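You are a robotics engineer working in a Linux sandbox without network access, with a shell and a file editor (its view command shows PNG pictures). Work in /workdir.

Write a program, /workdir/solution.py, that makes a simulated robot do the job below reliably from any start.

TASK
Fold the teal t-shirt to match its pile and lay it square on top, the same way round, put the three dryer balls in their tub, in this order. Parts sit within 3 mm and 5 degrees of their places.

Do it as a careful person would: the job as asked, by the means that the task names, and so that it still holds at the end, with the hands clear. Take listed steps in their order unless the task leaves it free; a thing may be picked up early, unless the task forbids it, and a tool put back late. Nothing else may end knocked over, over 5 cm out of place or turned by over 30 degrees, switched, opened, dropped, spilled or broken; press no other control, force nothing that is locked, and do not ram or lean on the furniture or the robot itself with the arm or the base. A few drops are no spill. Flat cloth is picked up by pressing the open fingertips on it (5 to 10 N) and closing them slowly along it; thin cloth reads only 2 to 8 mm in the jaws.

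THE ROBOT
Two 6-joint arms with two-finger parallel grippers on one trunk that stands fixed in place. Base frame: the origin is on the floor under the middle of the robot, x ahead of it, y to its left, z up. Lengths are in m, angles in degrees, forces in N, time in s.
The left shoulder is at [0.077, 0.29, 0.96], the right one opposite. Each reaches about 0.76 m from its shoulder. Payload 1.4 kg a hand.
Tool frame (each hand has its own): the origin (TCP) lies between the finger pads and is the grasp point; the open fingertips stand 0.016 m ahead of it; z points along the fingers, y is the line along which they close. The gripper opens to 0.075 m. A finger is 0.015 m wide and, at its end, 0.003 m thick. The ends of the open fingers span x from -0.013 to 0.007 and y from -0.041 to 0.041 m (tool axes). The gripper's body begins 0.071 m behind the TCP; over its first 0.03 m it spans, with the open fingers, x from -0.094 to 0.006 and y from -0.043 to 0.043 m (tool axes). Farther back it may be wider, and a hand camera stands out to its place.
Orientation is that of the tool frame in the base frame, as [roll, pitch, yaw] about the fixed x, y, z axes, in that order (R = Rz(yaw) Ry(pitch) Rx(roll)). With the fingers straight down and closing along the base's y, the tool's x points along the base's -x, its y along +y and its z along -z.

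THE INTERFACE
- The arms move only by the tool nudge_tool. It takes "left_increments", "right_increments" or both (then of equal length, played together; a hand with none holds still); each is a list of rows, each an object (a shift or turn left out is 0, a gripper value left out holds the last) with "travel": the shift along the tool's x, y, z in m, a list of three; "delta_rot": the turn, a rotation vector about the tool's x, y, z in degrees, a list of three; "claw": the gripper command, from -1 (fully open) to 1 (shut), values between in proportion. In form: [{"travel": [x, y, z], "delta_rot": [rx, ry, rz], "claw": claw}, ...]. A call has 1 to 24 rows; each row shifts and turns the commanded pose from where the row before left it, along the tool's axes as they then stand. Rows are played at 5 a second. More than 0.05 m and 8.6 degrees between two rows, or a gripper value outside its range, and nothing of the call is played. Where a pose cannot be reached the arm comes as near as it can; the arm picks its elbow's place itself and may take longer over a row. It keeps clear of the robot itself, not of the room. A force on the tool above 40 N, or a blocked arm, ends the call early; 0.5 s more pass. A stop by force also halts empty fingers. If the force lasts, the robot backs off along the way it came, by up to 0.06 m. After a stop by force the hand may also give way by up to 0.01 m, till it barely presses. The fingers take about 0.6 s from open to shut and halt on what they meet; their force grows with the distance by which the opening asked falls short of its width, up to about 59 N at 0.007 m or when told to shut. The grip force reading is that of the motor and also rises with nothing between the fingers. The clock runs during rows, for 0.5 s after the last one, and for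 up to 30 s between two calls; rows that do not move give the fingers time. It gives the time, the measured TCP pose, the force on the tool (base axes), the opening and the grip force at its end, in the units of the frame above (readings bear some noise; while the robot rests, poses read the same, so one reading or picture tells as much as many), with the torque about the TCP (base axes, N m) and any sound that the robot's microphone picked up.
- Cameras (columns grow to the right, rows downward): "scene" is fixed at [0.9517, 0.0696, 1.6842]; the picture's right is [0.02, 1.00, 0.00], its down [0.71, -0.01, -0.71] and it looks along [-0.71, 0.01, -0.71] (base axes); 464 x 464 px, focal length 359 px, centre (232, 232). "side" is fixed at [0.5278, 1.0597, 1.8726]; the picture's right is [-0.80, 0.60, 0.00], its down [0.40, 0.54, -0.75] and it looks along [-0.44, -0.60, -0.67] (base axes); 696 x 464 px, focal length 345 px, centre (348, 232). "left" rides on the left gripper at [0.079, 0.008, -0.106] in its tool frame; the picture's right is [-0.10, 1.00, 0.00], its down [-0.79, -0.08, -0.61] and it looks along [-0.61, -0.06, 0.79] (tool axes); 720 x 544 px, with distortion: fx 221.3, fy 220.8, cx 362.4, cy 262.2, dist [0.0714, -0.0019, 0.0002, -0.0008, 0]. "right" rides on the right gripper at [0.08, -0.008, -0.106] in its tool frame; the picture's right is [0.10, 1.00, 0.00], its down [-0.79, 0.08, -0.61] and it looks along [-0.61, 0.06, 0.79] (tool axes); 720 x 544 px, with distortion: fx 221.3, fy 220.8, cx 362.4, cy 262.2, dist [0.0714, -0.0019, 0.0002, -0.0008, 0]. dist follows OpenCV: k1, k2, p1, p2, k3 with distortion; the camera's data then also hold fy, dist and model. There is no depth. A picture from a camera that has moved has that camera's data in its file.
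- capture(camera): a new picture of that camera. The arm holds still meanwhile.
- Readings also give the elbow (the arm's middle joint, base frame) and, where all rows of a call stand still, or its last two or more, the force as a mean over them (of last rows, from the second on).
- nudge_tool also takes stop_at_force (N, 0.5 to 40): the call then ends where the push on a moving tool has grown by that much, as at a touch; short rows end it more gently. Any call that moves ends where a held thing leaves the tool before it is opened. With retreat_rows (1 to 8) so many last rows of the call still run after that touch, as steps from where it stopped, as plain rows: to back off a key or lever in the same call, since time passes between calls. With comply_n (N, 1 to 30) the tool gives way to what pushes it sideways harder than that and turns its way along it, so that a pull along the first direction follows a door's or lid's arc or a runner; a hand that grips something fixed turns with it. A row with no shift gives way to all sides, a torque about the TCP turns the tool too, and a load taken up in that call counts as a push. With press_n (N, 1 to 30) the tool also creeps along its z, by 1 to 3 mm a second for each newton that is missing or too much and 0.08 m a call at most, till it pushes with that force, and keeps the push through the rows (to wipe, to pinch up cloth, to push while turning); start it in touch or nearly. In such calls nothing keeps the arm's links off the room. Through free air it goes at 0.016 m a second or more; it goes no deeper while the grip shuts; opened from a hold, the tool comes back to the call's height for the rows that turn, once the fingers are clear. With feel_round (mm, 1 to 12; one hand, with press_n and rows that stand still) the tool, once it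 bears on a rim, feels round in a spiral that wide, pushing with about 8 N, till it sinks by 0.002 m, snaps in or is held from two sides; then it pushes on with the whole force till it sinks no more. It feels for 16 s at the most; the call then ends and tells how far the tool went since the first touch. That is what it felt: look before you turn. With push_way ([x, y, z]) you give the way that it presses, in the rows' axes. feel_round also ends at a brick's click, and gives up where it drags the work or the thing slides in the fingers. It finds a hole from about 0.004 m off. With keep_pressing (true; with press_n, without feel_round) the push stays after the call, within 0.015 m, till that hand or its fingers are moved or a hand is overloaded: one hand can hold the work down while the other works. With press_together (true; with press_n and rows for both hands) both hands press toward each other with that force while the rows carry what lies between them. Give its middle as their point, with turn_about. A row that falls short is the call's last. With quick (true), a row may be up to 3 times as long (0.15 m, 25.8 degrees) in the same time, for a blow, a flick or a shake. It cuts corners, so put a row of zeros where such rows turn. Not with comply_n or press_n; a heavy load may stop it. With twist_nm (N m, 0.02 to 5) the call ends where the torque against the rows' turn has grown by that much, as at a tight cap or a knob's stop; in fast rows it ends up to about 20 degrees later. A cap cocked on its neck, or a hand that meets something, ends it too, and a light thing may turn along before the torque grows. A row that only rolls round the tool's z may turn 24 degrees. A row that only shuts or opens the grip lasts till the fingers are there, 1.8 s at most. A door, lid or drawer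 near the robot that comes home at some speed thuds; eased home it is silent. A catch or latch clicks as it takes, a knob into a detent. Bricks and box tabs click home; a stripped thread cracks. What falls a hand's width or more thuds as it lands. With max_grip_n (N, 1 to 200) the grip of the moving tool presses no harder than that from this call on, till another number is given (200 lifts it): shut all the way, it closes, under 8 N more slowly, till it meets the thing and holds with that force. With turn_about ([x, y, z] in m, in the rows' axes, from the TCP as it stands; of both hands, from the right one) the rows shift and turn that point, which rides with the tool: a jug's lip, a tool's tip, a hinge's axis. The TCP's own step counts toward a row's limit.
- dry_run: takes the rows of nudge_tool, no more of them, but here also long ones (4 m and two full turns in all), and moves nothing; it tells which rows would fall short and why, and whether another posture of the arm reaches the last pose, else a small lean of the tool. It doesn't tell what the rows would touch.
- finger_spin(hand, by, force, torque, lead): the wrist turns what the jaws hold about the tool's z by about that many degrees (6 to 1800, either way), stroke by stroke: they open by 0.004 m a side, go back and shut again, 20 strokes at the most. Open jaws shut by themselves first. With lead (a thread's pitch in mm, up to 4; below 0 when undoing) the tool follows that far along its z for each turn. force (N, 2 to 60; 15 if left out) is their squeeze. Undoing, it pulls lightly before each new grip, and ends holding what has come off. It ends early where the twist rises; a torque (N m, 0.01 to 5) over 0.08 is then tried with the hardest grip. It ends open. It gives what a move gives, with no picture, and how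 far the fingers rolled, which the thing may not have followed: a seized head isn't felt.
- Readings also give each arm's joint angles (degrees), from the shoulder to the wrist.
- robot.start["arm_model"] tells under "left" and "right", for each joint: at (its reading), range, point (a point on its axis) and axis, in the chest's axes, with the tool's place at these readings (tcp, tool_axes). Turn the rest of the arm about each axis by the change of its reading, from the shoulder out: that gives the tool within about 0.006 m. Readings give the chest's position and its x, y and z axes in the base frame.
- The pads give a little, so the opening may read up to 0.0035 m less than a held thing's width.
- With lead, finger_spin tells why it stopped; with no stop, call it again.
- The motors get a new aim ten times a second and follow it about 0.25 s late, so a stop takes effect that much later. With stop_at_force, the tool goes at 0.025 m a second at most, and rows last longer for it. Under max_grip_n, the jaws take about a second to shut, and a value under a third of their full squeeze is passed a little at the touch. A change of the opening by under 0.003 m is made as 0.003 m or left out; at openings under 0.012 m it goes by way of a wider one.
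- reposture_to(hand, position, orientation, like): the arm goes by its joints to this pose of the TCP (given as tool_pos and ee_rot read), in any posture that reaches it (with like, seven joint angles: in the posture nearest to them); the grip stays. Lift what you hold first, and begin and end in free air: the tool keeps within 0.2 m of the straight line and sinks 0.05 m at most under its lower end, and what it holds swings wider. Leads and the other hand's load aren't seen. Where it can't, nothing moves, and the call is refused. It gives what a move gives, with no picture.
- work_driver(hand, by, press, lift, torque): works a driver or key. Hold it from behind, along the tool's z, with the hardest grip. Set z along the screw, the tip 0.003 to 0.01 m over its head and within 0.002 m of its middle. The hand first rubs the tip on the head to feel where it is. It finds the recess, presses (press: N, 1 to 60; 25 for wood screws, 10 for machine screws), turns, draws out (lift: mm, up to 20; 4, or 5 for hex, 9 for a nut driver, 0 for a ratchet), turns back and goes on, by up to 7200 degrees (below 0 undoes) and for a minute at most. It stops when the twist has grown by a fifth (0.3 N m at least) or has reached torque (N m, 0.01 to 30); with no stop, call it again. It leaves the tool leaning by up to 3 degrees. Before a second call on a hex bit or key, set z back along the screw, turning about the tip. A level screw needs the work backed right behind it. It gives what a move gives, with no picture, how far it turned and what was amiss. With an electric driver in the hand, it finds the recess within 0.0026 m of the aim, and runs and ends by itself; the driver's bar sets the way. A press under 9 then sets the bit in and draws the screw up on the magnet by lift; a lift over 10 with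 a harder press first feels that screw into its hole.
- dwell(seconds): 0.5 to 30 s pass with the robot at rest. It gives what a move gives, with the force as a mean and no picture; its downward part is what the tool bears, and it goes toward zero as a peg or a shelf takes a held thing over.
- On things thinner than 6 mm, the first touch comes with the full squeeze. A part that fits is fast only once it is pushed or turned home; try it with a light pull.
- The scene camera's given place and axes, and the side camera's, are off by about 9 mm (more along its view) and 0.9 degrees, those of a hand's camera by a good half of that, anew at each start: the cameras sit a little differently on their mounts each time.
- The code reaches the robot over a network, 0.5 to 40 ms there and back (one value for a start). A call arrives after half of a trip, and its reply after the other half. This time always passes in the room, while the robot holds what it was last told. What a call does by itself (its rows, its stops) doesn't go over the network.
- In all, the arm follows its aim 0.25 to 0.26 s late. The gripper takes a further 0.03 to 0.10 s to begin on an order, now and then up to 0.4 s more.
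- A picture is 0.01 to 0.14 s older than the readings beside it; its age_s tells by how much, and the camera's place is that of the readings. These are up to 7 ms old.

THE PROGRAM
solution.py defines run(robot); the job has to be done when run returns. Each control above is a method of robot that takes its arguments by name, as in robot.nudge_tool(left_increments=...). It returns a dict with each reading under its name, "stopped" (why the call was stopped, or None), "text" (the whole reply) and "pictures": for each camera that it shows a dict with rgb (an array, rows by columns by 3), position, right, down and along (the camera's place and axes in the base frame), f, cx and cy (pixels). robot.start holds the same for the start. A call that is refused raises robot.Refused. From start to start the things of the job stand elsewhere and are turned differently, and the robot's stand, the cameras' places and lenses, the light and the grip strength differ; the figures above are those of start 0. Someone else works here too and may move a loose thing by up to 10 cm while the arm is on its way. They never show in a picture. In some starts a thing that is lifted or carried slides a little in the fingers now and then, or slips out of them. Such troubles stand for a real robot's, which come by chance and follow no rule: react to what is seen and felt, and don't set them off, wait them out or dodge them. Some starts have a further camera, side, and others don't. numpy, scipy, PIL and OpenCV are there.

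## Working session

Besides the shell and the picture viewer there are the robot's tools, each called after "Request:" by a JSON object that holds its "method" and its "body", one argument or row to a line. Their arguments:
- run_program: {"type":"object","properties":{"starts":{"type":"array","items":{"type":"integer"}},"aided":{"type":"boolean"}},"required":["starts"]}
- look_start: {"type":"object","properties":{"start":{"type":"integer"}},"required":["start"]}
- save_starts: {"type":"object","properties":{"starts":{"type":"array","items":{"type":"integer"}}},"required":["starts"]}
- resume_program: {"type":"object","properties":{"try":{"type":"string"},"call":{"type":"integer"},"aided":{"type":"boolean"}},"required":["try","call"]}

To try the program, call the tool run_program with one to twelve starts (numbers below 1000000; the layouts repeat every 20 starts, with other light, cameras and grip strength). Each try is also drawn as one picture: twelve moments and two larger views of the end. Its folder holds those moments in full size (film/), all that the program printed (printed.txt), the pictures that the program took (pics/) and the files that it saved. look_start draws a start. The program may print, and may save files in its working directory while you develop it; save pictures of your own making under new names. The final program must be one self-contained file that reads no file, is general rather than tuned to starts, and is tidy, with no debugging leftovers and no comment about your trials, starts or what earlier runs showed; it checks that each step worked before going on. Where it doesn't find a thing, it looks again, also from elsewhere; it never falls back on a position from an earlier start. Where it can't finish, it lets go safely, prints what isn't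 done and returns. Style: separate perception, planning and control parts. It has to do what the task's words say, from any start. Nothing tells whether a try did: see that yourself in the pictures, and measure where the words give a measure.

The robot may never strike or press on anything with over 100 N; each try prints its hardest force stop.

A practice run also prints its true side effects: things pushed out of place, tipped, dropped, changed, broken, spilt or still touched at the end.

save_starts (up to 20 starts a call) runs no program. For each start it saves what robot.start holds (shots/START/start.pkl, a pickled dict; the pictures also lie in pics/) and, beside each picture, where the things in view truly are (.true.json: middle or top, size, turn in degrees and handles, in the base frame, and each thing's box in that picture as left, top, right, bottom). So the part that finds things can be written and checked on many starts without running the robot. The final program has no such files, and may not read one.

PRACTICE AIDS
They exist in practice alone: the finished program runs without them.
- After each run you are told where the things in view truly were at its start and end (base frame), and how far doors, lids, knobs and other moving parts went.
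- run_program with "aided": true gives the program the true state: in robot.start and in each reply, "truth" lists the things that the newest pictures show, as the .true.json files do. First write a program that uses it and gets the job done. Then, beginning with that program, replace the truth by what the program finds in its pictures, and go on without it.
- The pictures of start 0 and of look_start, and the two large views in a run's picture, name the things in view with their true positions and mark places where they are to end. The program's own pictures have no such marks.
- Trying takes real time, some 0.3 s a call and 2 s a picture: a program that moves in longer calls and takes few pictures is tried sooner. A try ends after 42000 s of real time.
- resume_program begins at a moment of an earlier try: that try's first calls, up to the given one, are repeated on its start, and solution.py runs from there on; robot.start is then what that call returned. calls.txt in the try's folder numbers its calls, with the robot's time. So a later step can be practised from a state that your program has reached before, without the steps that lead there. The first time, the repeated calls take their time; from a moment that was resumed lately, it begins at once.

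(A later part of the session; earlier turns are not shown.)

```bash
cd /workdir && cat src/50_handling.py src/40_control.py
```

```text
# ======================================================================================
# Control: looking about
# ======================================================================================

# Poses (place, lean) from which a hand's camera shows its side of the table: the usual two, then two more.
LOOKOUTS = {"left": [((0.42, 0.22, 1.07), 22), ((0.25, 0.22, 1.05), 13), ((0.3, 0.02, 1.08), 20), ((0.3, 0.45, 1.08), 20)],
            "right": [((0.42, -0.25, 1.07), 22), ((0.26, -0.36, 1.07), 19), ((0.3, -0.5, 1.08), 20), ((0.3, -0.15, 1.08), 20)]}
PARKING = {"left": ((0.3, 0.48, 1.05), 15), "right": LOOKOUTS["right"][1]}
FINGER_LENGTH, FOLDED_THICKNESS = 0.016, 0.016


class Scout:
    """Looks about, and keeps what is known of the table and of the things that stand on it."""

    def __init__(self, robot, arms):
        self.arms, self.eyes = arms, Eyes(robot, arms)
        self.start_views = {hand: View(robot.start["pictures"][hand], arms.place(hand), arms.turn(hand), arms.opening(hand))
                            for hand in HANDS}
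        self.table = self.pile = self.tub = None
        self.shirt = None  # the latest sighting, as long as no hand has gone for the shirt
        self.balls = []

    def go(self, hand, place, lean):
        """Take an empty hand up and to a pose high over the table."""
        arms = self.arms
        if self.table and arms.tip(hand)[2] < self.table.height + 0.1:
            arms.rise([hand], 0.11)
        if distance(arms.aim[hand][0], place) > 0.005:
            arms.swing_to(hand, place, attitude(0, lean), FULL_OPENING)

    def make_way(self, hand):
        """Park the other hand; this one first, if it is the farther over on the wrong side."""
        other = OTHER[hand]
        if self.arms.place(hand)[1] * SIDE[hand] > max(self.arms.place(other)[1] * SIDE[other], 0.1):
            self.go(hand, *PARKING[hand])
        self.go(other, *PARKING[other])

    def find(self, hand, finder):
        """What finder makes of a hand's views from its usual lookouts or, failing that, from more of them; else None."""
        self.make_way(hand)
        views, found = [], None
        for lookout in LOOKOUTS[hand]:
            self.go(hand, *lookout)
            views.append(self.eyes.look(hand))
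            found = finder(views) if len(views) > 1 else None
            if found:
                break
        return found or None

    def calibrate(self):
        views = {hand: [self.start_views[hand]] for hand in HANDS}
        for index in (0, 1):
            self.arms.move({hand: [(LOOKOUTS[hand][index][0], attitude(0, LOOKOUTS[hand][index][1]))] for hand in HANDS},
                           0.7, FULL_OPENING)
            for hand in HANDS:
                views[hand].append(self.eyes.shoot(hand))
        for hand in HANDS:
            self.eyes.calibrate(hand, views[hand])
        return views["left"][1:], views["right"][1:]

    def survey(self):
        """Put the cameras right, and find the table, the pile, the balls and the tub."""
        left, right = self.calibrate()
        height = find_table_height(left + right)
        table = find_table(left + right, height) or self.find("right", lambda views: find_table(left + views, height))
        pile = find_pile(right, height + 0.03) or self.find("right", lambda views: find_pile(views, height + 0.03))
        if table is None or pile is None:
            raise Trouble("the table with the balls, or the pile, is not in sight")
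        rgb, seen = from_above(left, WORK_AREA, height)
        bare = places_of(WORK_AREA, morph(WORK_AREA, is_wood(rgb) & seen, cv2.MORPH_ERODE, 0.07))
        spot = bare[np.linalg.norm(bare - (table.near + 0.18, table.left - 0.15), axis=1).argmin()]
        heights = self.feel_heights({"left": at(spot, height), "right": at(pile.middle, pile.height)})
        self.table = find_table(left + right + list(self.start_views.values()), heights["left"]) or table
        self.pile = find_pile(right, heights["right"]) or pile
        self.balls, self.tub = find_balls(right, self.table.height + BALL_HEIGHT), find_tub(right, self.table)

    def feel_heights(self, places):
        """Lower the fingers onto surfaces that are about at these places; gives the surfaces' heights."""
        arms, heights = self.arms, {}
        arms.move({hand: [(place + (0, 0, 0.12), attitude(bearing(hand, place), 8)), place + (0, 0, 0.04)]
                   for hand, place in places.items()}, (0.5, 0.15), opening=0.02, rest=1)
        sag = {hand: arms.lag(hand)[2] for hand in places}
        for _ in range(12):
            arms.move({hand: [arms.aim[hand][0] - (0, 0, 0.007)] for hand in places if hand not in heights}, 0.035)
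            heights.update({hand: arms.place(hand)[2] - FINGER_LENGTH for hand in places
                            if hand not in heights and arms.lag(hand)[2] - sag[hand] > 0.007})
            if len(heights) == len(places):
                break
        arms.rise(places, 0.12)
        if len(heights) < len(places):
            raise Trouble("there is no surface where one was seen")
        return heights

    def shirt_in(self, views, thickness=0.004):
        """The largest teal thing on the table to the left of the pile; None if there is none."""
        beside_pile = WORK_AREA.points(0)[..., 1] > self.pile.corners(0.03)[:, 1].max()
        cloths = find_cloths(views, self.table.height + thickness, within=self.table.cells(WORK_AREA) & beside_pile)
        return cloths[0] if cloths else None

    def sight_shirt(self, thickness=0.004):
        self.shirt = self.shirt or self.find("left", lambda views: self.shirt_in(views, thickness))
        return self.shirt

    def look_at_shirt(self, thickness=0.004):
        if self.sight_shirt(thickness) is None:
            raise Trouble("the shirt is not in sight")
        return self.shirt

    def look_at_pile(self):
        pile = self.find("right", lambda views: find_pile(views, self.pile.height))
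        if pile is None:
            raise Trouble("the pile is not in sight")
        self.pile = pile
        return pile

    def look_at_stack(self):
        """The pile with the shirt on it."""
        def finder(views):
            return [cloth for cloth in find_cloths(views, self.pile.height + FOLDED_THICKNESS)
                    if self.pile.outside(cloth.places).min() < -0.05]

        stacks = self.find("right", finder)
        if stacks is None:
            raise Trouble("the pile is not in sight")
        return stacks[0]

    def close_up(self, view, cloth, place, reach):
        """The part of a sighting of the shirt that lies around a place, as a closer view shows it; None if it does not."""
        grid = Grid(place - reach, place + reach)
        within = cloth.grid.value(cloth.seen, grid.points(0))
        return next(iter(find_cloths([view], cloth.height, grid, 0.0005, within)), None)

    def shift_at(self, view, cloth, grip):
        """How far from its place in a sighting a grip shows in a closer view."""
        close = self.close_up(view, cloth, grip.edge, 0.12)
        if close is not None:
            around = np.linalg.norm(close.grid.points(0)[..., :2] - grip.edge, axis=-1) < 0.065
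            shift, misfit = find_shift(cloth, close, around, 0.024)
            if misfit < 0.22:
                return grip.inward * (shift @ grip.inward) if grip.straight else shift
        raise Trouble("the shirt is no longer where it was seen")

    def floor_at(self, place):
        return self.pile.height if self.pile.outside(place) < 0.03 else self.table.height

    def obstacles(self):
        return ball_spheres(self.balls) + (rim_spheres(self.tub) if self.tub else [])


# ======================================================================================
# Control: handling cloth
# ======================================================================================

HOVER, PRESS_FORCE = 0.07, 8.0
TENSION = 0.005  # by which the hands are told farther apart than the taut cloth lets them go
HANGING_SIDE = 0.325  # left of the board, where both hands reach high
LAY_OVERHANG = 0.025  # by which the edge of a laid shirt comes to lie beyond the fingertips


class Handler:
    """The ways in which the hands take, carry and lay cloth."""

    def __init__(self, arms, scout):
        self.arms, self.scout = arms, scout
        self.holding, self.pressing = set(), False

    def holds(self, hand):
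        return self.arms.opening(hand) > LEAST_HOLD

    def headings(self):
        return {hand: self.arms.heading(hand) for hand in self.holding}

    def span(self):
        return distance(self.arms.tip("left")[:2], self.arms.tip("right")[:2])

    def over(self, grip, turn, height):
        """The TCP's place when the fingertips stand this high over a grip."""
        middle = grip.middle(self.scout.table, turn)
        return at(middle, self.scout.floor_at(middle) + height) - fingertip_offset(turn.as_matrix())

    def choose_grip(self, hand, grips, others=()):
        """The first of these grips that a hand can get at from where it is, and its attitude there; else None."""
        obstacles = self.scout.obstacles() + list(others)
        if OTHER[hand] in self.holding:
            obstacles += hand_body(*self.arms.aim[OTHER[hand]])
        for grip in grips:
            middle = grip.middle(self.scout.table)
            floor = self.scout.floor_at(middle)
            for turn in rank_attitudes(hand, at(middle, floor), floor, obstacles, heading_of(grip.inward), grip.like,
                                       most_lean=PINCH_LEAN):
                if self.arms.can_go({hand: [(self.over(grip, turn, height), turn) for height in (0.15, HOVER, -0.03)]}):
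                    return grip, turn
        return None

    def approach(self, choices):
        """Bring each hand over the first of its grips that it can get at; gives these grips and the attitudes."""
        chosen, bodies, self.scout.shirt = {}, [], None
        for hand, grips in choices.items():
            if OTHER[hand] not in self.holding | set(chosen):
                self.scout.make_way(hand)
            chosen[hand] = self.choose_grip(hand, grips, bodies)
            if chosen[hand] is None:
                raise OutOfReach(f"the {hand} hand cannot get at the shirt")
            grip, turn = chosen[hand]
            self.arms.move({hand: [(self.over(grip, turn, height), turn) for height in (0.15, HOVER)]}, (0.6, 0.3), grip.opening)
            bodies = hand_body(self.over(grip, turn, 0), turn)
        return chosen

    def press(self, poses):
        """Bring the open fingertips down to poses on a surface, and press them on it."""
        arms = self.arms
        resting = {hand: arms.push(hand) for hand in poses}
        depths = {hand: max(PRESS_FORCE * give_at(hand, place) - 0.004, 0.003) for hand, (place, _) in poses.items()}
        arms.move({hand: [(place + (0, 0, 0.018), turn), place - (0, 0, 0.003), place - (0, 0, depths[hand]) - creep_at(hand, place)]
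                   for hand, (place, turn) in poses.items()}, (0.14, 0.036, 0.075))
        for _ in range(2):
            missing = {hand: PRESS_FORCE - arms.push(hand) + resting[hand] for hand in poses}
            paths = {hand: [arms.aim[hand][0] - (0, 0, min(missing[hand] * give_at(hand, place), 0.014))]
                     for hand, (place, _) in poses.items() if missing[hand] > 2}
            if paths:
                arms.move(paths, 0.075)

    def pinch(self, choices, cloth):
        """Take the cloth with each hand at one of its grips; gives the places of this sighting that the hands then hold."""
        arms, chosen = self.arms, self.approach(choices)
        held, amiss, deeper = {}, list(chosen), dict.fromkeys(chosen, 0.0)
        for last in (False, False, True):
            shifts, poses = {}, {}
            for hand in amiss:
                view, (grip, turn) = self.scout.eyes.look(hand), chosen[hand]
                shifts[hand], turn = self.scout.shift_at(view, cloth, grip), levelled(turn, view.turn)
                chosen[hand] = grip, turn
                poses[hand] = self.over(replace(grip, edge=grip.edge + shifts[hand], bite=grip.bite + deeper[hand]), turn, 0), turn
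            self.press(poses)
            self.holding, self.pressing = self.holding | set(amiss), True
            arms.grip(amiss, 0.0)
            held.update({hand: arms.tip(hand)[:2] - shifts[hand] for hand in amiss})
            amiss = [hand for hand in amiss if arms.opening(hand) <= (LEAST_HOLD if last else chosen[hand][0].thickness)]
            if not amiss:
                return held
            deeper.update({hand: deeper[hand] + 0.008 for hand in amiss if not self.holds(hand)})
            self.holding -= set(amiss)
            arms.move({hand: [arms.place(hand) + (0, 0, 0.008)] for hand in amiss}, 0.2)
            arms.grip(amiss, chosen[amiss[0]][0].opening)
            arms.move({hand: [self.over(*chosen[hand], HOVER)] for hand in amiss}, 0.2)
        raise Trouble(f"the {amiss[0]} hand gets no cloth between its fingers")

    def draw(self, place, way, length):
        """Press the left hand's open fingertips on the cloth at a place, and draw the cloth along the table."""
        arms = self.arms
        grip, turn = self.approach({"left": [Grip(place, left_of(way), bite=PINCH_OPENING / 2)]})["left"]
        self.press({"left": (self.over(grip, turn, 0), turn)})
        arms.move({"left": [arms.aim["left"][0] + at(length * way, 0)]}, 0.05)
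        arms.move({"left": [arms.place("left") + (0, 0, height) for height in (0.02, 0.12)]}, (0.15, 0.4))

    def carry(self, routes, speeds, headings, lean=0.0, right_sways=0.0):
        """Take the holding hands along the first route that they can go: stations, each a place for every hand's fingertips."""
        scout, arms = self.scout, self.arms
        for stations in routes:
            try:
                paths = {hand: [carry_pose(hand, station[hand], headings[hand], lean, sway * (hand == "right"),
                                           scout.floor_at(station[hand]), scout.obstacles())
                                for station, sway in zip(stations, np.broadcast_to(right_sways, len(stations)))]
                         for hand in stations[0]}
            except Trouble:
                continue
            paces = list(np.broadcast_to(speeds, len(stations)))
            if self.pressing:
                paths = {hand: [arms.place(hand) + (0, 0, 0.005)] + path for hand, path in paths.items()}
                paces.insert(0, 0.2)
            if arms.can_go(paths):
                self.pressing = False
                arms.move(paths, paces)
                if not all(self.holds(hand) for hand in self.holding):
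                    raise Trouble("the shirt has slipped out of a hand")
                return stations
        raise Trouble("the hands cannot carry the shirt that way")

    def let_go(self, hands=HANDS):
        """Open the holding hands and lift them clear; leaning fingers are first drawn back out of the cloth."""
        arms, hands = self.arms, [hand for hand in hands if hand in self.holding]
        self.holding, self.pressing = self.holding - set(hands), False
        if hands:
            with suppress(Trouble):
                arms.grip(hands, 0.03)
                if min(arms.turn(hand).apply([0, 0, -1])[2] for hand in hands) < np.cos(np.radians(20)):
                    arms.move({hand: [arms.aim[hand][0] + arms.turn(hand).apply([0, 0, -0.04])] for hand in hands}, 0.2)
            arms.rise(hands, 0.13)

    def put_down(self):
        """Lower whatever the hands still hold onto the free part of the table, and let go."""
        arms, table, self.scout.shirt = self.arms, self.scout.table, None
        with suppress(Trouble):
            for hand in [hand for hand in self.holding if not self.holds(hand)]:
                self.holding.remove(hand)
                self.scout.go(hand, *PARKING[hand])
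            tips = {hand: arms.tip(hand) for hand in self.holding}
            middle = np.mean(list(tips.values()) or [at(table.board, 0)], axis=0)
            if middle[2] > table.height + 0.12:
                spot = np.array([table.near + 0.17, table.right + (0.28 if "left" in tips else 0.19)])
                highs = table.height + np.array([0.55, 0.45, 0.35]) if middle[1] < table.right + 0.12 else [middle[2]]
                self.carry(([{hand: place + tip - middle for hand, tip in tips.items()}
                             for place in (at(middle, high), at(spot, high), at(spot, table.height + 0.09))] for high in highs),
                           0.3, self.headings())
        self.let_go()

    def trail_out(self):
        """Hang the shirt from the left hand and draw it out along the table, which leaves its lowest tip at the far end."""
        table, start = self.scout.table, self.arms.tip("left")
        first, last = np.array([table.near + 0.12, table.right + 0.02]), np.array([table.near + 0.19, table.left - 0.06])
        path = [at((start[:2] + first) / 2, table.height + 0.45), at(first, table.height + 0.6),
                at(last - (0, 0.04), table.height + 0.06), at(last, table.height + 0.02)]
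        self.carry([[{"left": place} for place in path]], (0.45, 0.45, 0.3, 0.15), self.headings())

    def draw_taut(self, middle, way, span, widest, step, headings, lean=0.0, skew=0.0):
        """Draw the hands apart, about a middle and square to a way, until the cloth between them is taut; gives their span."""
        while span < widest:
            span += step
            self.carry([[pair_places(middle[:2], span, way, middle[2], skew)]], 0.1, headings, lean)
            if span - self.span() > 0.014:
                return self.span()
        return span

    def take_end(self, cloth, box, pinch):
        """Lift the near end of a narrow shirt a little, taut between the hands; gives their hold."""
        grips, way = end_grips(cloth, box, pinch), box.way * np.sign(box.way[0])
        left, right = (grips[hand][0].edge for hand in HANDS)
        held = np.mean(list(self.pinch(grips, cloth).values()), axis=0)
        crept = (held - (left + right) / 2) @ left_of(way) * left_of(way)
        middle = (self.arms.tip("left") + self.arms.tip("right"))[:2] / 2 - crept
        span, skew = (left - right) @ left_of(way), (left - right) @ way
        span = self.draw_taut(at(middle, self.scout.table.height + 0.045), way, span - 0.004, span + 0.03, 0.012,
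                              self.headings(), END_LEAN, skew)
        return EndHold(middle, held - crept, span + TENSION, skew)

    def hang(self, laying):
        """Lift the shirt clear with both hands and draw it taut; gives the hands' span and their headings."""
        table, arms, span = self.scout.table, self.arms, self.span()
        swing = 90 - heading_of(arms.tip("left") - arms.tip("right"))
        headings = {hand: heading + swing for hand, heading in self.headings().items()}
        middle = np.array([table.near + 0.14, table.right + max(laying.side, HANGING_SIDE), table.height + laying.depth + 0.06])
        self.carry([[{hand: arms.tip(hand) + (0, 0, 0.09) for hand in HANDS}]], 0.2, self.headings())
        self.carry([[pair_places(middle[:2], span, AHEAD, middle[2])]], 0.4, headings)
        return self.draw_taut(middle, AHEAD, span, laying.widest, 0.02, headings), headings

    def lay_out(self, laying):
        """Hang the shirt from both hands, then lay it on the table by drawing it away from the robot."""
        (span, headings), table, depth = self.hang(laying), self.scout.table, laying.depth

        def station(ahead, side, height):
            return pair_places(np.array([table.near + ahead, table.right + side]), span, AHEAD, table.height + height)

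        starts = (-0.035, -0.025, -0.015, 0.0, 0.03)
        first = self.carry(([station(start, max(laying.side, HANGING_SIDE), depth + 0.04)] for start in starts), 0.15, headings)[0]
        start = first["left"][0] - table.near
        last = self.carry(([station(start + laying.slide, side, depth - 0.04), station(end - 0.04, side, 0.07), station(end, side, 0.02)]
                           for side in laying.side + np.array([0, 0.012, 0.025, 0.05]) for end in laying.end - np.array([0, 0.015, 0.03])),
                          (0.2, 0.24, 0.12), headings)[-1]
        self.let_go()
        return Lay((last["left"] + last["right"])[:2] / 2 + LAY_OVERHANG * AHEAD, span, -AHEAD, laying.held)


# ======================================================================================
# Control: the arms and their fingers
# ======================================================================================

FULL_OPENING = 0.075
MOST_ROWS = 24


def claw_for(opening):
    return float(np.clip(1 - 2 * opening / FULL_OPENING, -1, 1))


class Arms:
    """Moves the hands to places in the base frame, keeping track of the poses they were last told."""

    def __init__(self, robot):
        self.robot = robot
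        self.reading = robot.start
        self.aim, self.wish = {}, {}
        self.settled = True
        self.aim_where_they_are(HANDS)

    @property
    def time(self):
        return self.reading["t"]

    def place(self, hand):
        return np.array(self.reading[f"{hand}_tool_pos"], float)

    def turn(self, hand):
        return Rotation.from_euler("xyz", self.reading[f"{hand}_ee_rot"], degrees=True)

    def tip(self, hand):
        return self.place(hand) + fingertip_offset(self.turn(hand).as_matrix())

    def heading(self, hand):
        return heading_of(self.turn(hand).apply([0, 1, 0])) - 90

    def opening(self, hand):
        return self.reading[f"{hand}_gripper_width"]

    def push(self, hand):
        """The upward force on a hand, its joints' friction included."""
        return self.reading[f"{hand}_force"][2]

    def lag(self, hand):
        """How far the hand stands off the place it was told."""
        return self.place(hand) - self.aim[hand][0]

    def aim_where_they_are(self, hands):
        for hand in hands:
            self.aim[hand], self.wish[hand] = (self.place(hand), self.turn(hand)), self.turn(hand)

    def plan(self, paths, speed):
        """Poses, one a row, for paths of places or of (place, attitude); a place alone keeps the attitude."""
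        full = {}
        for hand, path in paths.items():
            full[hand], wish = [], self.wish[hand]
            for point in path:
                place, wish = point if isinstance(point, tuple) else (point, wish)
                full[hand].append((np.array(place, float), wish))
        legs = len(next(iter(full.values())))
        poses, quick = plan_rows({hand: (*self.aim[hand], self.wish[hand]) for hand in paths}, full,
                                 np.broadcast_to(speed, legs))
        if gap_between_hands({**self.aim, **poses}).min() < min(0.003, gap_between_hands(self.aim) - 0.003):
            raise Trouble("the hands would meet")
        return poses, {hand: path[-1][1] for hand, path in full.items()}, quick

    def can_go(self, paths):
        try:
            poses, rows = self.plan(paths, 0.3)[0], {}
            for hand, (places, turns) in poses.items():
                some = np.unique(np.linspace(0, len(places) - 1, MOST_ROWS).round().astype(int))
                rows[f"{hand}_increments"] = rows_through(self.aim[hand], places[some], turns[some])
            return "fall short" not in self.robot.dry_run(**rows)["text"]
        except (Trouble, self.robot.Refused):
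            return False

    def move(self, paths, speed=0.5, opening=None, rest=0):
        poses, wishes, quick = self.plan(paths, speed)
        rows = {hand: rows_through(self.aim[hand], *poses[hand]) for hand in poses}
        count = len(next(iter(rows.values())))
        for hand in rows:
            if opening is not None:
                rows[hand][0]["claw"] = claw_for(opening)
            rows[hand] += [{"travel": [0.0, 0.0, 0.0]}] * rest
        for first in range(0, count + rest, MOST_ROWS):
            self.send({hand: rows[hand][first:first + MOST_ROWS] for hand in rows}, **({"quick": True} if quick else {}))
            last = min(first + MOST_ROWS, count) - 1
            for hand, (places, turns) in poses.items():
                self.aim[hand] = places[last], turns[last]
        self.wish.update(wishes)

    def rise(self, hands, height):
        """Lift hands straight up; if the planner finds no way, as far as they will go."""
        try:
            self.move({hand: [self.aim[hand][0] + (0, 0, min(0.03, height / 2)), self.aim[hand][0] + (0, 0, height)]
                       for hand in hands}, (0.15, 0.45))
        except Trouble:
            for hand in hands:
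                back = 0.15 * unit(SHOULDER[hand] - self.place(hand)) * (1, 1, 0)
                with suppress(Trouble):
                    self.send({hand: [{"travel": self.aim[hand][1].inv().apply((back + (0, 0, 1)) * height / 5).tolist()}] * 5})
                self.aim_where_they_are([hand])

    def swing_to(self, hand, place, turn, opening):
        """Take an empty hand to a pose in free air; by its joints if it cannot go straight."""
        try:
            self.move({hand: [(place, turn)]}, 0.7, opening)
        except Trouble:
            self.call(self.robot.reposture_to, [hand], hand=hand, position=[float(value) for value in place],
                      orientation=turn.as_euler("xyz", degrees=True).tolist(), like=self.robot.start[f"{hand}_joint angles"])
            self.aim[hand], self.wish[hand] = (np.array(place, float), turn), turn
            self.grip([hand], opening)

    def grip(self, hands, opening, **options):
        self.send({hand: [{"claw": claw_for(opening)}] for hand in hands}, **options)

    def settle(self):
        if not self.settled:
            self.reading, self.settled = self.robot.dwell(seconds=0.5), True

    def send(self, rows, **options):
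        self.call(self.robot.nudge_tool, rows, **{f"{hand}_increments": rows[hand] for hand in rows}, **options)

    def call(self, control, hands, **arguments):
        try:
            self.reading, self.settled = control(**arguments), False
        except self.robot.Refused as refusal:
            raise Trouble(f"a move was refused: {refusal}") from refusal
        if self.reading["stopped"] or "out of reach" in self.reading["text"]:
            self.aim_where_they_are(hands)
            raise Trouble(self.reading["stopped"] or "a hand fell short of its aim")
```

```bash
cd /workdir && cat src/32_plans.py src/24_shirt.py
```

```text
# ======================================================================================
# Planning: where to take hold of the shirt, and where to carry it
# ======================================================================================

PINCH_OPENING, PINCH_LEAN = 0.044, 39.0
CORNER_ROOM, LEAST_SPAN = 0.015, 0.152  # of the grips at an end of the narrow shirt: from its sides, and from each other
END_LEAN = 24.0  # of the hands at these grips, away from each other
LEAST_HOLD = 0.0008  # the opening of shut fingers that have cloth between them
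SHOULDER_PINCH = dict(bite=0.028, opening=0.044)
FOLD_PINCH = dict(bite=0.035, opening=0.058, thickness=0.0038)
EASY_REACH = 0.595  # from a shoulder, within which the fingers stand steep enough to pinch well
ARC = ((0.2, 0.47), (0.5, 0.85), (0.8, 0.51), (1.0, 0.0))  # shares of a fold's stroke, and heights in half strokes
HALF_ARC = ((0.13, 0.36), (0.32, 0.68), (0.47, 0.82), (0.56, 0.8))
HALF_ARC_SWAYS = (6.0, 14.0, 22.0, 27.0)  # that keep the right hand clear of the left arm along it
SIDE = {"left": -1, "right": 1}  # the sign of a hand's side, across a shirt whose collar is toward the robot


@dataclass
class Grip:
    """A pinch at the cloth's outline: one finger goes on the cloth, a bite inward from the edge."""
    edge: np.ndarray
    inward: np.ndarray
    bite: float = 0.026
    like: Rotation = None
    straight: bool = False  # whether the edge runs on to both sides, so that only its distance can be seen
    opening: float = PINCH_OPENING
    thickness: float = LEAST_HOLD  # that the jaws read at least when they hold all the layers

    def middle(self, table, turn=None):
        """The place midway between the open fingers, both of which must come down on the table."""
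        jaws = self.inward if turn is None else unit(turn.apply([0, 1, 0])[:2])
        middle = self.edge + self.bite * self.inward - jaws * np.sign(jaws @ self.inward) * self.opening / 2
        margin = np.abs(jaws) * self.opening / 2 + 0.017
        return np.array([max(middle[0], table.near + margin[0]), min(middle[1], table.left - margin[1])])


def grip_near(cloth, place, **options):
    """A grip at the point of the outline nearest to a place."""
    rim, places = cloth.rim, cloth.places
    edge = rim[np.linalg.norm(rim - place, axis=1).argmin()]
    return Grip(edge, unit(places[np.linalg.norm(places - edge, axis=1) < 0.04].mean(0) - edge), **options)


def grip_at_tip(cloth, place, outward, radius=0.06, **options):
    """A grip at the point that sticks out farthest along outward, near a place."""
    rim = cloth.rim
    apart = np.linalg.norm(rim - place, axis=1)
    rim = rim[apart < max(radius, apart.min() + 0.02)]
    height = rim @ unit(outward)
    return grip_near(cloth, rim[height > height.max() - 0.004].mean(0), **options)


def grip_along(cloth, place, outward, **options):
    """A grip where the line from a place along outward last leaves the cloth."""
    offsets = cloth.rim - place
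    edge = cloth.rim[(offsets @ outward - 10 * (np.abs(offsets @ left_of(outward)) - 0.002).clip(0)).argmax()]
    return Grip(edge, -outward, **options)


def grips_at_tips(cloth, place, count):
    """Grips at points that stick out far from a place, well apart, the farthest first."""
    rim, grips = cloth.rim, []
    while len(rim) and len(grips) < count:
        tip = rim[np.linalg.norm(rim - place, axis=1).argmax()]
        grips.append(grip_at_tip(cloth, tip, tip - place, 0.02))
        rim = rim[np.linalg.norm(rim - tip, axis=1) > 0.05]
    return grips


def grip_at_corner(cloth, spread, corner):
    return grip_at_tip(cloth, spread.place(corner), spread.way_at(corner, (np.sign(corner[0]), -1)))


def hem_grips(cloth, body, side):
    """Grips at one side of the shirt, a little above its hem corner; the lowest in easy reach first."""
    outward = side * left_of(body.way)
    corner = grip_at_tip(cloth, body.place(-body.length / 2, side * HEM[0]), outward - body.way, 0.12).edge
    grips = [grip_along(cloth, body.place(body.local(corner)[0] + up, 0), outward, bite=0.024) for up in np.arange(0.036, 0.12, 0.008)]
    return sorted(grips, key=lambda grip: max(distance(grip.edge, SHOULDER["left"][:2]), EASY_REACH))


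@dataclass
class Laying:
    """How the shirt is hung and laid from one kind of hold."""
    depth: float  # to which it hangs
    widest: float  # that the hands are drawn apart
    side: float  # where they go, left of the board
    end: float  # where they end, beyond the table's near edge
    slide: float  # how far they move on while its low end comes down; if but little, that end dips below the table's edge
    held: float = None  # how far above the hem both hands hold it


BY_TIPS = Laying(0.36, 0.56, 0.34, 0.355, 0.09)
BY_SLEEVES = Laying(0.41, 0.39, 0.31, 0.455, 0.09, 0.4)
BY_HEM = Laying(0.47, 0.335, 0.27, 0.4, 0.012, 0.0)


def holds_for(cloth, spread):
    """Grips by hand from which a laid shirt will hang more open, each with its laying, the best first."""
    def at_shoulder(across):
        point = shoulder_line(across)
        return point, grip_near(cloth, spread.place(point), bite=0.022), 0.01

    def at_sleeve_tip(side):
        point = np.array(SLEEVE_TIP) * (side, 1)
        return point, grip_at_tip(cloth, spread.place(point), spread.way_at(point, (side, 0.2)), 0.04), 0.0

    corners = [(point, grip_at_corner(cloth, spread, point), 0.04) for point in HEM_CORNERS]
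    pairs = [(corners, BY_HEM)]
    pairs += [((at_shoulder(-across), at_shoulder(across)),
               replace(BY_SLEEVES, depth=shoulder_line(across)[1] + 0.01, widest=2 * across + 0.01))
              for across in (0.19, 0.16, 0.22, 0.13)]
    pairs += [((corner, at_sleeve_tip(-np.sign(corner[0][0]))), BY_TIPS) for corner in corners]
    for pair, laying in pairs if spread.overlap > 0.68 else []:
        grips = sorted((grip for _, grip, _ in pair), key=lambda grip: -grip.edge[1])
        astray = 0.11 if laying == BY_HEM and spread.lies_open() else 0.07
        if grips[0].edge[1] - grips[1].edge[1] > 0.1 and all(
                spread.clearance(point) > least and distance(grip.edge, spread.place(point)) < astray for point, grip, least in pair):
            yield {hand: [grip] for hand, grip in zip(HANDS, grips)}, laying


def wearers_right(cloth):
    """The side, across an open body, that is on the wearer's right. The left hand must hold it to lay the shirt front down."""
    return 1 if cloth.shows_print else -1


def grips_to_start_over(cloth, spread):
    """Grips for the left hand at the wearer's right hem corner if the body lies open, else at the tip that the right hand held."""
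    if not spread.lies_open():
        return [grip_at_tip(cloth, spread.lay.middle - (0, spread.lay.span / 2), (0.3, -1.0))]
    body, side = spread.outline(), wearers_right(cloth)
    corner = max(HEM_CORNERS, key=lambda corner: side * body.local(spread.place(corner))[1])
    return [grip_at_corner(cloth, spread, corner)] + hem_grips(cloth, body, side)


def sleeve_grip(cloth, body, side):
    """A grip at the end of a sleeve, the jaws across the shirt."""
    outward = side * left_of(body.way)
    tip = body.place(SLEEVE_TIP[1] - body.length / 2, side * SLEEVE_TIP[0])
    return replace(grip_at_tip(cloth, tip, outward + 0.15 * body.way, 0.12), inward=-outward)


def end_grips(cloth, box, pinch):
    """Grips, by hand, beside the corners at the near end of a narrow shirt, the hands back to back."""
    box = replace(box, way=box.way * np.sign(box.way[0]))
    along, across = box.local(cloth.places).T
    right, left = np.quantile(across[np.abs(along + box.length / 2 - 0.055) < 0.02], [0.005, 0.995])
    span = max(left - right - 2 * CORNER_ROOM, LEAST_SPAN)
    return {hand: [grip_along(cloth, box.place(0, (left + right - SIDE[hand] * span) / 2), -box.way, straight=True,
                              like=attitude(heading_of(box.way) + 85 * SIDE[hand], END_LEAN), **pinch)]
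            for hand in HANDS}


@dataclass
class EndHold:
    """Both hands' hold on the near end of a narrow shirt."""
    middle: np.ndarray  # midway between the hands
    held: np.ndarray  # the same spot of the cloth, in the sighting
    span: float
    skew: float  # how much farther along the shirt the left hand holds it than the right


def levelled(told, seen):
    """The attitude to tell a hand so that its jaws stand level, when it was told one attitude and is seen in another."""
    jaws = seen.apply([0, 1, 0])
    return Rotation.from_rotvec(-np.clip(np.arcsin(jaws[2]), -0.11, 0.11) * unit(np.cross(jaws, [0, 0, 1]))) * told


def give_at(hand, place):
    """About how far an arm gives way upward for each newton that it presses with at this place."""
    return np.interp(distance(place[:2], SHOULDER[hand][:2]), (0.22, 0.3, 0.38, 0.45, 0.62), (0.0007, 0.0013, 0.0023, 0.003, 0.0045))


def creep_at(hand, place):
    """About how the fingertips slide outward when a stretched arm presses at this place."""
    out = place[:2] - SHOULDER[hand][:2]
    return at(unit(out) * np.interp(np.linalg.norm(out), (0.43, 0.53, 0.57, 0.65), (0.0, 0.009, 0.018, 0.024)), 0.0)


def fold_stroke(reach, line):
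    """How far an edge that lies this far from the middle line must be carried for its fold to lie on a line nearer to it."""
    return 2 * (reach - line) - 0.012


def fold_arc(start, end, base, drop, arc=ARC):
    """Places that carry a pinched edge over to the far side of a fold without dragging what lies flat."""
    half = distance(start, end) / 2
    return [at(start + share * (end - start), base + max(half * height, drop)) for share, height in arc]


def carry_pose(hand, tip, heading, lean, sway, floor, obstacles):
    """A pose with the fingertips at tip and the fingers about down at this heading, as far as reach and room allow.

    The hand leans back from its fingers by lean, and to the robot's right by sway."""
    out = bearing(hand, tip)
    wish = Rotation.from_euler("x", sway, degrees=True) * attitude(out + np.clip(wrap(heading - out), -95, 95), lean)
    place = tip - fingertip_offset(wish.as_matrix())
    for _ in range(2):
        turn = lean_into_reach(hand, place[None], Rotation.concatenate([wish]))[0]
        place = tip - fingertip_offset(turn.as_matrix())
    if room_for(place, turn.as_matrix(), floor, obstacles) > 0.012:
        return place, wish
    for turn in rank_attitudes(hand, tip, floor, obstacles, like=turn, tilt=90, above=0.03):
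        return tip - fingertip_offset(turn.as_matrix()), turn
    raise Trouble(f"the {hand} hand has no room at {tip.round(2)}")


def pair_places(middle, span, way, height, skew=0.0):
    """Places of both hands, span apart across a way: the left hand on its left, and farther along it by skew."""
    return {hand: at(middle - SIDE[hand] * (span * left_of(way) + skew * way) / 2, height) for hand in HANDS}


# ======================================================================================
# Planning: the balls
# ======================================================================================

def ball_spheres(balls):
    return [np.r_[ball, BALL_RADIUS] for ball in balls]


def rim_spheres(tub):
    corners = tub.corners(-0.01)
    return [np.r_[place, tub.height - 0.012, 0.012] for first, second in zip(corners, np.roll(corners, 1, axis=0))
            for place in np.linspace(first, second, 5, endpoint=False)]


def free_spots(tub, inside):
    """Places over the tub at which to let a ball go, those clear of the balls in it and near the robot first."""
    spread = tub.width / 2 - BALL_RADIUS - 0.014
    spots = [tub.place(along, across) for along in (-spread, 0, spread) for across in (-spread, spread, 0)]
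    return sorted(spots, key=lambda spot: -min([distance(spot, ball[:2]) for ball in inside] + [2.2 * BALL_RADIUS]))


# ======================================================================================
# Perception: how the shirt lies
# ======================================================================================

# Half of a t-shirt's pattern: across from its middle line, and up from its hem.
HEM, ARMPIT, CUFF, SLEEVE_TIP = (0.178, 0.0), (0.171, 0.28), (0.211, 0.27), (0.266, 0.355)
SHOULDER_SEAM, NECK, NAPE = (0.149, 0.427), (0.06, 0.475), (0.02, 0.465)
PRINT = (0.0, 0.26)  # the middle of the picture on its front
HALF_PATTERN = np.array([HEM, ARMPIT, CUFF, SLEEVE_TIP, SHOULDER_SEAM, NECK, NAPE])
PATTERN = np.vstack([HALF_PATTERN, HALF_PATTERN[::-1] * (-1, 1)])
HEM_CORNERS = [np.array(HEM) * (side, 1) for side in (-1, 1)]
PILE_BULGE = 0.008  # of the pile's sides beyond the rectangle of its top
PATTERN_GRID = Grid((-0.4, -0.15), (0.4, 0.6), 0.003)


def signed_depth(grid, mask):
    """How far inside the mask each cell is; below 0 outside."""
    return (ndimage.distance_transform_edt(mask) - ndimage.distance_transform_edt(~mask)) * grid.step


PATTERN_DEPTH = signed_depth(PATTERN_GRID, PATTERN_GRID.paint(PATTERN))


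def pattern_depth(points):
    return PATTERN_GRID.value(PATTERN_DEPTH, points)


def shoulder_line(across):
    """The point of the pattern's upper outline that lies this far from its middle line."""
    corners = np.array([NAPE, NECK, SHOULDER_SEAM, SLEEVE_TIP])
    return np.array([across, np.interp(abs(across), *corners.T)])


@dataclass
class Lay:
    """How the shirt was put down: midway between the hands, how far apart they were, and where it trails from them."""
    middle: np.ndarray
    span: float
    trail: np.ndarray
    held: float = None  # how far above the hem the hands are thought to have held it, if both held it at one height

    @property
    def axes(self):
        return np.column_stack([left_of(self.trail), self.trail])


@dataclass
class Spread:
    """The pattern laid over the cloth. If doubled, what was beyond the line between the hands has flopped over it."""
    lay: Lay
    origin: np.ndarray
    heading: float
    shrink: float
    doubled: bool
    overlap: float = 0.0
    doubt: float = 0.0  # what speaks against it, apart from the outline

    @property
    def axes(self):
        return np.column_stack([way_of(self.heading), left_of(way_of(self.heading))])

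    def place(self, points):
        local = (np.asarray(points) - self.origin) @ self.axes
        local[..., 1] = (np.abs(local[..., 1]) if self.doubled else local[..., 1]) * self.shrink
        return self.lay.middle + local @ self.lay.axes.T

    def depth(self, local):
        """How far inside the laid pattern places are that are given in the axes of the lay."""
        ahead = pattern_depth(self.origin + local / (1, self.shrink) @ self.axes.T)
        if not self.doubled:
            return ahead
        behind = pattern_depth(self.origin + local / (1, -self.shrink) @ self.axes.T)
        return np.minimum(np.maximum(ahead, behind), local[..., 1] + 0.008)

    def way_at(self, point, way=(0.0, 1.0)):
        """Where a way on the pattern points on the table, at this point of the pattern."""
        return unit(self.place(point) - self.place(point - 0.01 * np.array(way)))

    def outline(self):
        """The rectangle of the body, its length pointing from the hem to the collar, if it lies in one layer."""
        hem, neck = self.place((0.0, 0.0)), self.place((0.0, NECK[1]))
        return Box((hem + neck) / 2, unit(neck - hem), distance(hem, neck), 2 * HEM[0], 0.0)

    def clearance(self, point):
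        """How far a point of the pattern lies clear of the other layer. At the fold the two count as one."""
        local = (np.asarray(point) - self.origin) @ self.axes
        held = distance(np.abs(local), (self.lay.span / 2, 0)) < 0.05
        if not self.doubled or held or abs(local[1]) < 0.03:
            return np.inf
        return -pattern_depth(self.origin + self.axes @ (local * (1, -1)))

    def lies_open(self):
        """Whether the body lies in one layer, along the way that the robot faces."""
        hem = self.place(HEM_CORNERS[0]) - self.place(HEM_CORNERS[1])
        return (self.overlap > 0.78 and self.outline().length > 0.25
                and np.linalg.norm(hem) > 1.8 * HEM[0] and abs(unit(hem)[1]) > 0.92)


def spread_guesses(lay):
    """The ways in which the pattern can be held by two points near its outline that are as far apart as the hands."""
    rim = Cloth(PATTERN_GRID, PATTERN_DEPTH > 0.018).rim[::4]
    for first in rim:
        apart = np.linalg.norm(rim - first, axis=1) - min(lay.span, 0.5)
        for second in rim[(apart > -0.025) & (apart < 0.04) & (rim[:, 0] + first[0] >= -0.01)]:
            for doubled in (True, False):
                yield Spread(lay, (first + second) / 2, heading_of(second - first), 0.95, doubled)


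def find_spread(cloth, lay, guesses=None):
    """The way of laying the pattern over the cloth that best fits its outline, its print and the way it was held."""
    printed = places_of(cloth.grid, cloth.printed).mean(0) if cloth.shows_print else None

    def rate(spread, local, covered):
        inside = np.clip(0.5 + spread.depth(local) / 0.015, 0, 1)
        weights = np.where(np.abs(local[:, 0]) > lay.span / 2 + 0.04, 0.5, 1.0)
        spread.overlap = (weights @ (inside * covered)) / (weights @ (inside + covered - inside * covered))
        spread.doubt = 0.0 if lay.held is None else 0.04 * (abs(spread.origin[1] - lay.held) > 0.15)
        if printed is not None:
            spread.doubt += np.clip(distance(spread.place(PRINT), printed) - 0.04, 0, 0.08)
        return spread

    def probes(step):
        local = Grid((-0.36, -0.14), (0.36, 0.52), step).points(0)[..., :2].reshape(-1, 2)
        places = lay.middle + local @ lay.axes.T
        seen = cloth.grid.value(cloth.seen, places)
        return local[seen], cloth.grid.value(cloth.mask, places[seen]).astype(float)

    def misfit(spread):
        return spread.doubt - spread.overlap

    coarse, fine = probes(0.02), probes(0.008)
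    ranked, results = sorted((rate(guess, *coarse) for guess in guesses or spread_guesses(lay)), key=misfit), []
    for best in [guess for guess in ranked if guess.doubled][:7] + [guess for guess in ranked if not guess.doubled][:4]:
        rate(best, *fine)
        for size in (2, 2, 1, 1, 1, 0.5, 0.5):
            for step in np.vstack([np.eye(4), -np.eye(4)]) * size * (0.005, 0.005, 1.5, 0.015):
                trial = Spread(lay, best.origin + step[:2], best.heading + step[2],
                               float(np.clip(best.shrink + step[3], 0.85, 1.02)), best.doubled)
                best = min(best, rate(trial, *fine), key=misfit)
        results.append(best)
    return min(results, key=misfit)


def find_flat(cloth):
    """The pattern laid over a shirt that lies in one layer, its collar toward the robot."""
    lay = Lay(cloth.places.mean(0) - (0.24, 0), 0.64, np.array([1.0, 0.0]))
    return find_spread(cloth, lay, [Spread(lay, np.array([0.0, up]), heading, 1.0, False)
                                    for up in np.arange(0.42, 0.52, 0.02) for heading in range(165, 196, 5)])


def find_body(cloth, spread):
    """The rectangle that the body would fill if it lay in one layer, its length pointing to the collar."""
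    body = Box(spread.place((0.0, NECK[1])), spread.way_at(np.array([0.0, NECK[1]])), NECK[1], 2 * HEM[0], 0.0)
    along, across = body.local(cloth.places).T
    return replace(body, middle=body.place(np.quantile(along[np.abs(across) < 0.09], 0.998) + 0.002 - body.length / 2, 0))


def length_of(cloth, box):
    """How long the cloth is along the middle of a rectangle."""
    along, across = box.local(cloth.places).T
    return float(np.ptp(np.quantile(along[np.abs(across) < 0.075], [0.004, 0.996])))


def find_strip(cloth, body):
    """The rectangle of a shirt whose sides are folded in, its axis running from the hem to the collar."""
    places = cloth.places
    along = body.local(places)[:, 0]
    low, high = np.quantile(along, [0.003, 0.997])
    way = unit(places[along > high - 0.15].mean(0) - places[along < low + 0.15].mean(0))
    strip = box_along(places, way, cloth.height)
    low, high = np.quantile(strip.local(places)[:, 0], [0.003, 0.997])
    return replace(strip, middle=strip.place((low + high) / 2, 0), length=high - low + 0.004)


def side_edge(cloth, body, side, low, high):
    """How far the points of the shirt's outline lie from the middle line, on one side and between two heights above the hem."""
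    rim = cloth.rim
    rim = rim[cloth.grid.value(cloth.seen, rim + 0.008 * side * left_of(body.way))]
    along, across = body.local(rim).T
    up = along + body.length / 2
    return side * across[(up > low) & (up < high) & (side * across > 0.05)]


def shoulder_edge(cloth, body, side):
    """How far from the middle line the shirt ends beside the shoulder; None if that is not in sight."""
    edge = side_edge(cloth, body, side, 0.32, 0.42)
    return float(np.median(edge)) if len(edge) > 15 else None


def hem_edge(cloth, body, side):
    """How far from the middle line the shirt ends beside its hem."""
    low = body.length - length_of(cloth, body)
    return float(np.quantile(np.r_[side_edge(cloth, body, side, low + 0.015, low + 0.08), 0.05], 0.7))


def flank_edge(cloth, body, side):
    """How far from the middle line the widest part of the shirt's lower half ends."""
    return float(np.quantile(np.r_[side_edge(cloth, body, side, 0.0, 0.2), 0.05], 0.85))


def overhangs(stack, pile):
    """How far the outline of a stack stands out beyond the pile's edges: near and right, then far and left."""
    local = pile.local(stack.rim)
    return np.array([-local.min(0), local.max(0)]) - np.array([pile.length, pile.width]) / 2 - PILE_BULGE


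def find_shift(before, after, cells, reach):
    """How far the cloth in these cells seems shifted from one sighting to the next, and the share that still differs."""
    cells = cells & after.seen
    if cells.sum() < 400:
        return np.zeros(2), 0.0
    stride = 1 + cells.sum() // 1500
    places, covered = places_of(after.grid, cells)[::stride], after.mask[cells][::stride]
    shifts = Grid((-reach, -reach), (reach, reach)).points(0)[..., :2].reshape(-1, 2)
    misfits = np.array([(before.grid.value(before.mask, places - shift) != covered).mean() for shift in shifts])
    best = (misfits + 0.025 * (shifts ** 2).sum(1) / reach ** 2).argmin()
    return shifts[best], float(misfits[best])


def find_drift(before, after):
    """How far the shirt as a whole has shifted between two sightings, judged by the outline that is left unchanged."""
    band = morph(after.grid, after.mask, cv2.MORPH_GRADIENT, 0.008)
    return find_shift(before, after, band, 0.11)


def find_fold(before, close, body, side):
    """The shoulder_edge in a close sighting, taken relative to the parts of the outline that are as they were before."""
    along, across = np.moveaxis(body.local(close.grid.points(0)), -1, 0)
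    unchanged = morph(close.grid, close.mask, cv2.MORPH_GRADIENT, 0.012) & (along > 0) & (side * across < 0.08)
    shift = find_shift(before, close, unchanged, 0.03)[0]
    return shoulder_edge(close, replace(body, middle=body.middle + shift), side)
```

```bash
cd /workdir && cat tools/harness.py exp/c2.py; cat tools/steps.sh tools/cache.sh
```

```text
import os, sys, time, pickle, traceback
class Late(BaseException): pass
class Logged:
    "records every call in log.pkl"
    def __init__(s,robot,minutes=None):
        s.robot=robot; s.start=robot.start; s.Refused=robot.Refused; s.n=0; s.t0=time.time(); s.minutes=minutes
        s.truth=robot.start.get('truth'); s.now=robot.start.get('t',0); s.f=open('log.pkl','wb'); s.txt=open('notes.txt','w')
        tag=os.path.basename(os.getcwd()); s.number=int(tag.split('start')[1].split('_')[0]) if 'start' in tag else 0
        s.dump({'name':'start',**{a:b for a,b in robot.start.items() if a!='pictures'}})
    def dump(s,e): pickle.dump(e,s.f); s.f.flush()
    def note(s,*a): s.txt.write(' '.join(map(str,(f'{s.n} t={s.now:.0f}',*a)))+'\n'); s.txt.flush()
    def thing(s,name): return [t for t in s.truth if t['name']==name]
    def __getattr__(s,name):
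        def call(**k):
            if s.minutes and time.time()-s.t0>60*s.minutes: s.minutes=None; raise Late()
            t=time.time(); r=getattr(s.robot,name)(**k); s.n+=1
            e={a:b for a,b in r.items() if a!='pictures'}; f=sys._getframe(1); st=[]
            while f and len(st)<8: st.append(f.f_code.co_name); f=f.f_back
            e.update(name=name,args=k,real=time.time()-t,n=s.n,stack=st[::-1])
            if name=='capture': e['cam']={a:b for a,b in r['pictures'][k['camera']].items() if a!='rgb'}
            if r.get('truth'): s.truth=r['truth']
            s.now=r.get('t',s.now); s.dump(e); return r
        return call
_run=run
VARIANTS=globals().get('VARIANTS',lambda n:{})
def rnd(x):
    if isinstance(x,dict): return {k:rnd(v) for k,v in x.items()}
    if isinstance(x,Box): return 'Box(%s hd %.1f L %.3f W %.3f)'%(rnd(x.middle),heading_of(x.way),x.length,x.width)
    if isinstance(x,EndHold): return rnd(vars(x))
    if isinstance(x,Spread): return 'Spread(ov %.3f dbl %d o %s hd %.0f shr %.2f)'%(x.overlap,x.doubled,rnd(x.origin),x.heading,x.shrink)
    if isinstance(x,(list,tuple)): return [rnd(v) for v in x]
    if isinstance(x,(np.ndarray,float,np.floating)): return np.round(np.asarray(x,float),3).tolist()
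    return x
def run(robot):
    global print; import builtins; print=builtins.print
    bot=Logged(robot,globals().get('MINUTES',100)); G=globals(); saved=[]; say=print
    def patch(owner,name,new):
        d=owner if isinstance(owner,dict) else None; old=d[name] if d is not None else getattr(owner,name); saved.append((owner,name,old))
        d.__setitem__(name,new) if d is not None else setattr(owner,name,new); return old
    def shirt():
        t=bot.thing('teal t-shirt') if bot.truth else None
        return t and ((np.array(t[0]['own_corners']+[t[0]['neck']])*1000).round().astype(int).tolist(),t[0].get('top_z'))
    def spy(owner,name,before=None,after=None):
        def new(*a,**k):
            if before: before(*a)
            r=old(*a,**k)
            if after: after(r,*a)
            return r
        new.__name__=name; old=patch(owner,name,new)
    def shots(*a):
        for c in ('scene','side'):
            if c in bot.start['pictures']: bot.capture(camera=c)
    def cutoff(n):
        if (time.time()-bot.t0)/60>G.get('CUTS',{}).get(n,1e9): raise Late()
    V=VARIANTS(bot.number); bot.note('variant',V)
    for k,v in V.items(): patch(G,k,v)
    print=lambda *a:bot.note('PRINT',*a); jobs=[]
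    for n in ('open_up','fetch','spread_out','measure','fold_sides','draw_clear','fold_across','stack','check_stack'):
        spy(ShirtJob,n,lambda s,n=n:(cutoff(n),jobs.append(s),bot.note('==',n,'min %.0f'%((time.time()-bot.t0)/60),shirt())))
    spy(Scout,'survey',None,lambda r,s:bot.note(rnd(list(vars(s.table).values())),rnd(s.pile),s.pile.height,rnd(s.tub),bot.truth and bot.thing('folded teal t-shirt')[-1:]))
    spy(Scout,'shift_at',None,lambda r,s,v,c,g:bot.note('  closer',rnd(g.edge),(r*1000).round().tolist(),'slant %.1f lean %.0f'%(np.degrees(np.arcsin(v.turn.apply([0,1,0])[2])),np.degrees(np.arccos(min(1,-v.turn.apply([0,0,1])[2]))))))
    spy(Arms,'grip',None,lambda r,s,h,o:o==0 and bot.note('  shut',[(k,s.opening(k)) for k in h]))
    spy(Handler,'press',None,lambda r,s,p:bot.note('  pressed',[(h,round(s.arms.push(h),1),rnd(s.arms.lag(h)),rnd(s.arms.tip(h)[2])) for h in p]))
    spy(Handler,'pinch',None,lambda r,s,*a:bot.note('  held',rnd(r),[(s.arms.opening(h),round(np.degrees(np.arccos(min(1,-s.arms.turn(h).apply([0,0,1])[2])))),round(s.arms.heading(h))) for h in r],shirt()))
    spy(Handler,'carry',None,lambda r,s,*a:bot.note('  carried',[rnd(list(q.values())) for q in r[:2]+r[2:][-1:]],'at',[rnd(s.arms.tip(h)) for h in r[0]],[s.arms.opening(h) for h in r[0]],shirt()))
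    spy(Handler,'hang',None,lambda r,s,l:(shots(),bot.note('  hung',rnd(list(vars(l).values())),rnd(r),shirt())))
    spy(Handler,'let_go',lambda s,*a:s.holding and shots(),lambda r,s,*a:bot.note('  let go',shirt()))
    spy(Handler,'draw',None,lambda r,s,*a:bot.note('  drawn',rnd(a),rnd(s.arms.tip('left')),shirt()))
    spy(ShirtJob,'follow_body',None,lambda r,s:bot.note('  body',rnd(s.body),'shoulders',rnd([shoulder_edge(r,s.body,k) for k in (1,-1)]),'hems',rnd([hem_edge(r,s.body,k) for k in (1,-1)])))
    spy(G,'find_spread',None,lambda r,c,*a:bot.note('  spread',rnd(r),'print %.1f'%(c.printed.sum()*0.04)))
    spy(G,'overhangs',None,lambda r,*a:(shots(),bot.note('  overhangs',(r.ravel()*1000).round().tolist(),bot.truth and bot.thing('teal t-shirt'))))
    spy(G,'flank_edge',None,lambda r,c,b,k:bot.note('  flank',k,rnd(r)))
    spy(G,'find_fold',None,lambda r,*a:bot.note('  fold edge',rnd(r)))
    spy(G,'find_strip',None,lambda r,c,b:bot.note('  strip',rnd(r),'match %.2f'%c.match(r)))
    spy(G,'hem_grips',None,lambda r,c,b,side:bot.note('  hem grip',side,rnd(r[0].edge),'up %.3f'%(b.local(r[0].edge)[0]-b.length/2+length_of(c,b))))
    for n in ('fold_sleeve','fold_whole_side','fold_corner'): spy(ShirtJob,n,lambda s,c,*a,n=n:bot.note('  --',n,rnd(a)))
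    spy(Handler,'take_end',None,lambda r,s,*a:bot.note('  took',rnd(r),'span',rnd(s.span())))
    spy(G,'end_grips',lambda c,b,*a:bot.note('  box',rnd(b),'match %.2f length %.3f'%(c.match(b),length_of(c,b))))
    spy(G,'find_body',None,lambda r,c,f:bot.note('  first body',rnd(r),'length %.3f'%length_of(c,r)))
    spy(Scout,'look_at_pile',None,lambda r,s:(shots(),bot.note('  pile',rnd(r))))
    spy(BallJob,'run',lambda s:(shots(),bot.note('== balls',bot.truth and bot.thing('teal t-shirt')),cutoff('balls')),lambda r,s:bot.note('missing',r))
    spy(BallJob,'look',None,lambda r,s:bot.note('  balls',rnd(r),rnd(s.scout.tub),bot.truth and [t['centre'] for t in bot.thing('dryer ball')]))
    try:
        try: _run(bot)
        except Late:
            bot.note('LATE'); say('late')
    except BaseException: bot.note(traceback.format_exc()); say('failed')
    finally:
        print=say
        for owner,name,old in saved[::-1]: owner.__setitem__(name,old) if isinstance(owner,dict) else setattr(owner,name,old)
    print('min %.0f'%((time.time()-bot.t0)/60))
for d in runs/$1_*; do echo -n "${d##*start}: "; grep -E '==|PRINT' $d/notes.txt | sed -E 's/^[0-9]+ t=[0-9]+ //; s/ \(\[\[.*//; s/== //; s/ min /@/; s/\[\{.*//; s/PRINT //; s/starting over: the (shirt )?/SO:/; s/spread_out/sp/; s/open_up/OPEN/; s/fold_//; s/ None//' | tr '\n' ';' | cut -c1-${2:-520}; echo; done
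ls -d runs/$1_start* | OMP_NUM_THREADS=1 xargs -P2 -I{} python -c "
import sys; __name__='x'; exec(open('/workdir/tools/tops.py').read()); cached('{}')"
```

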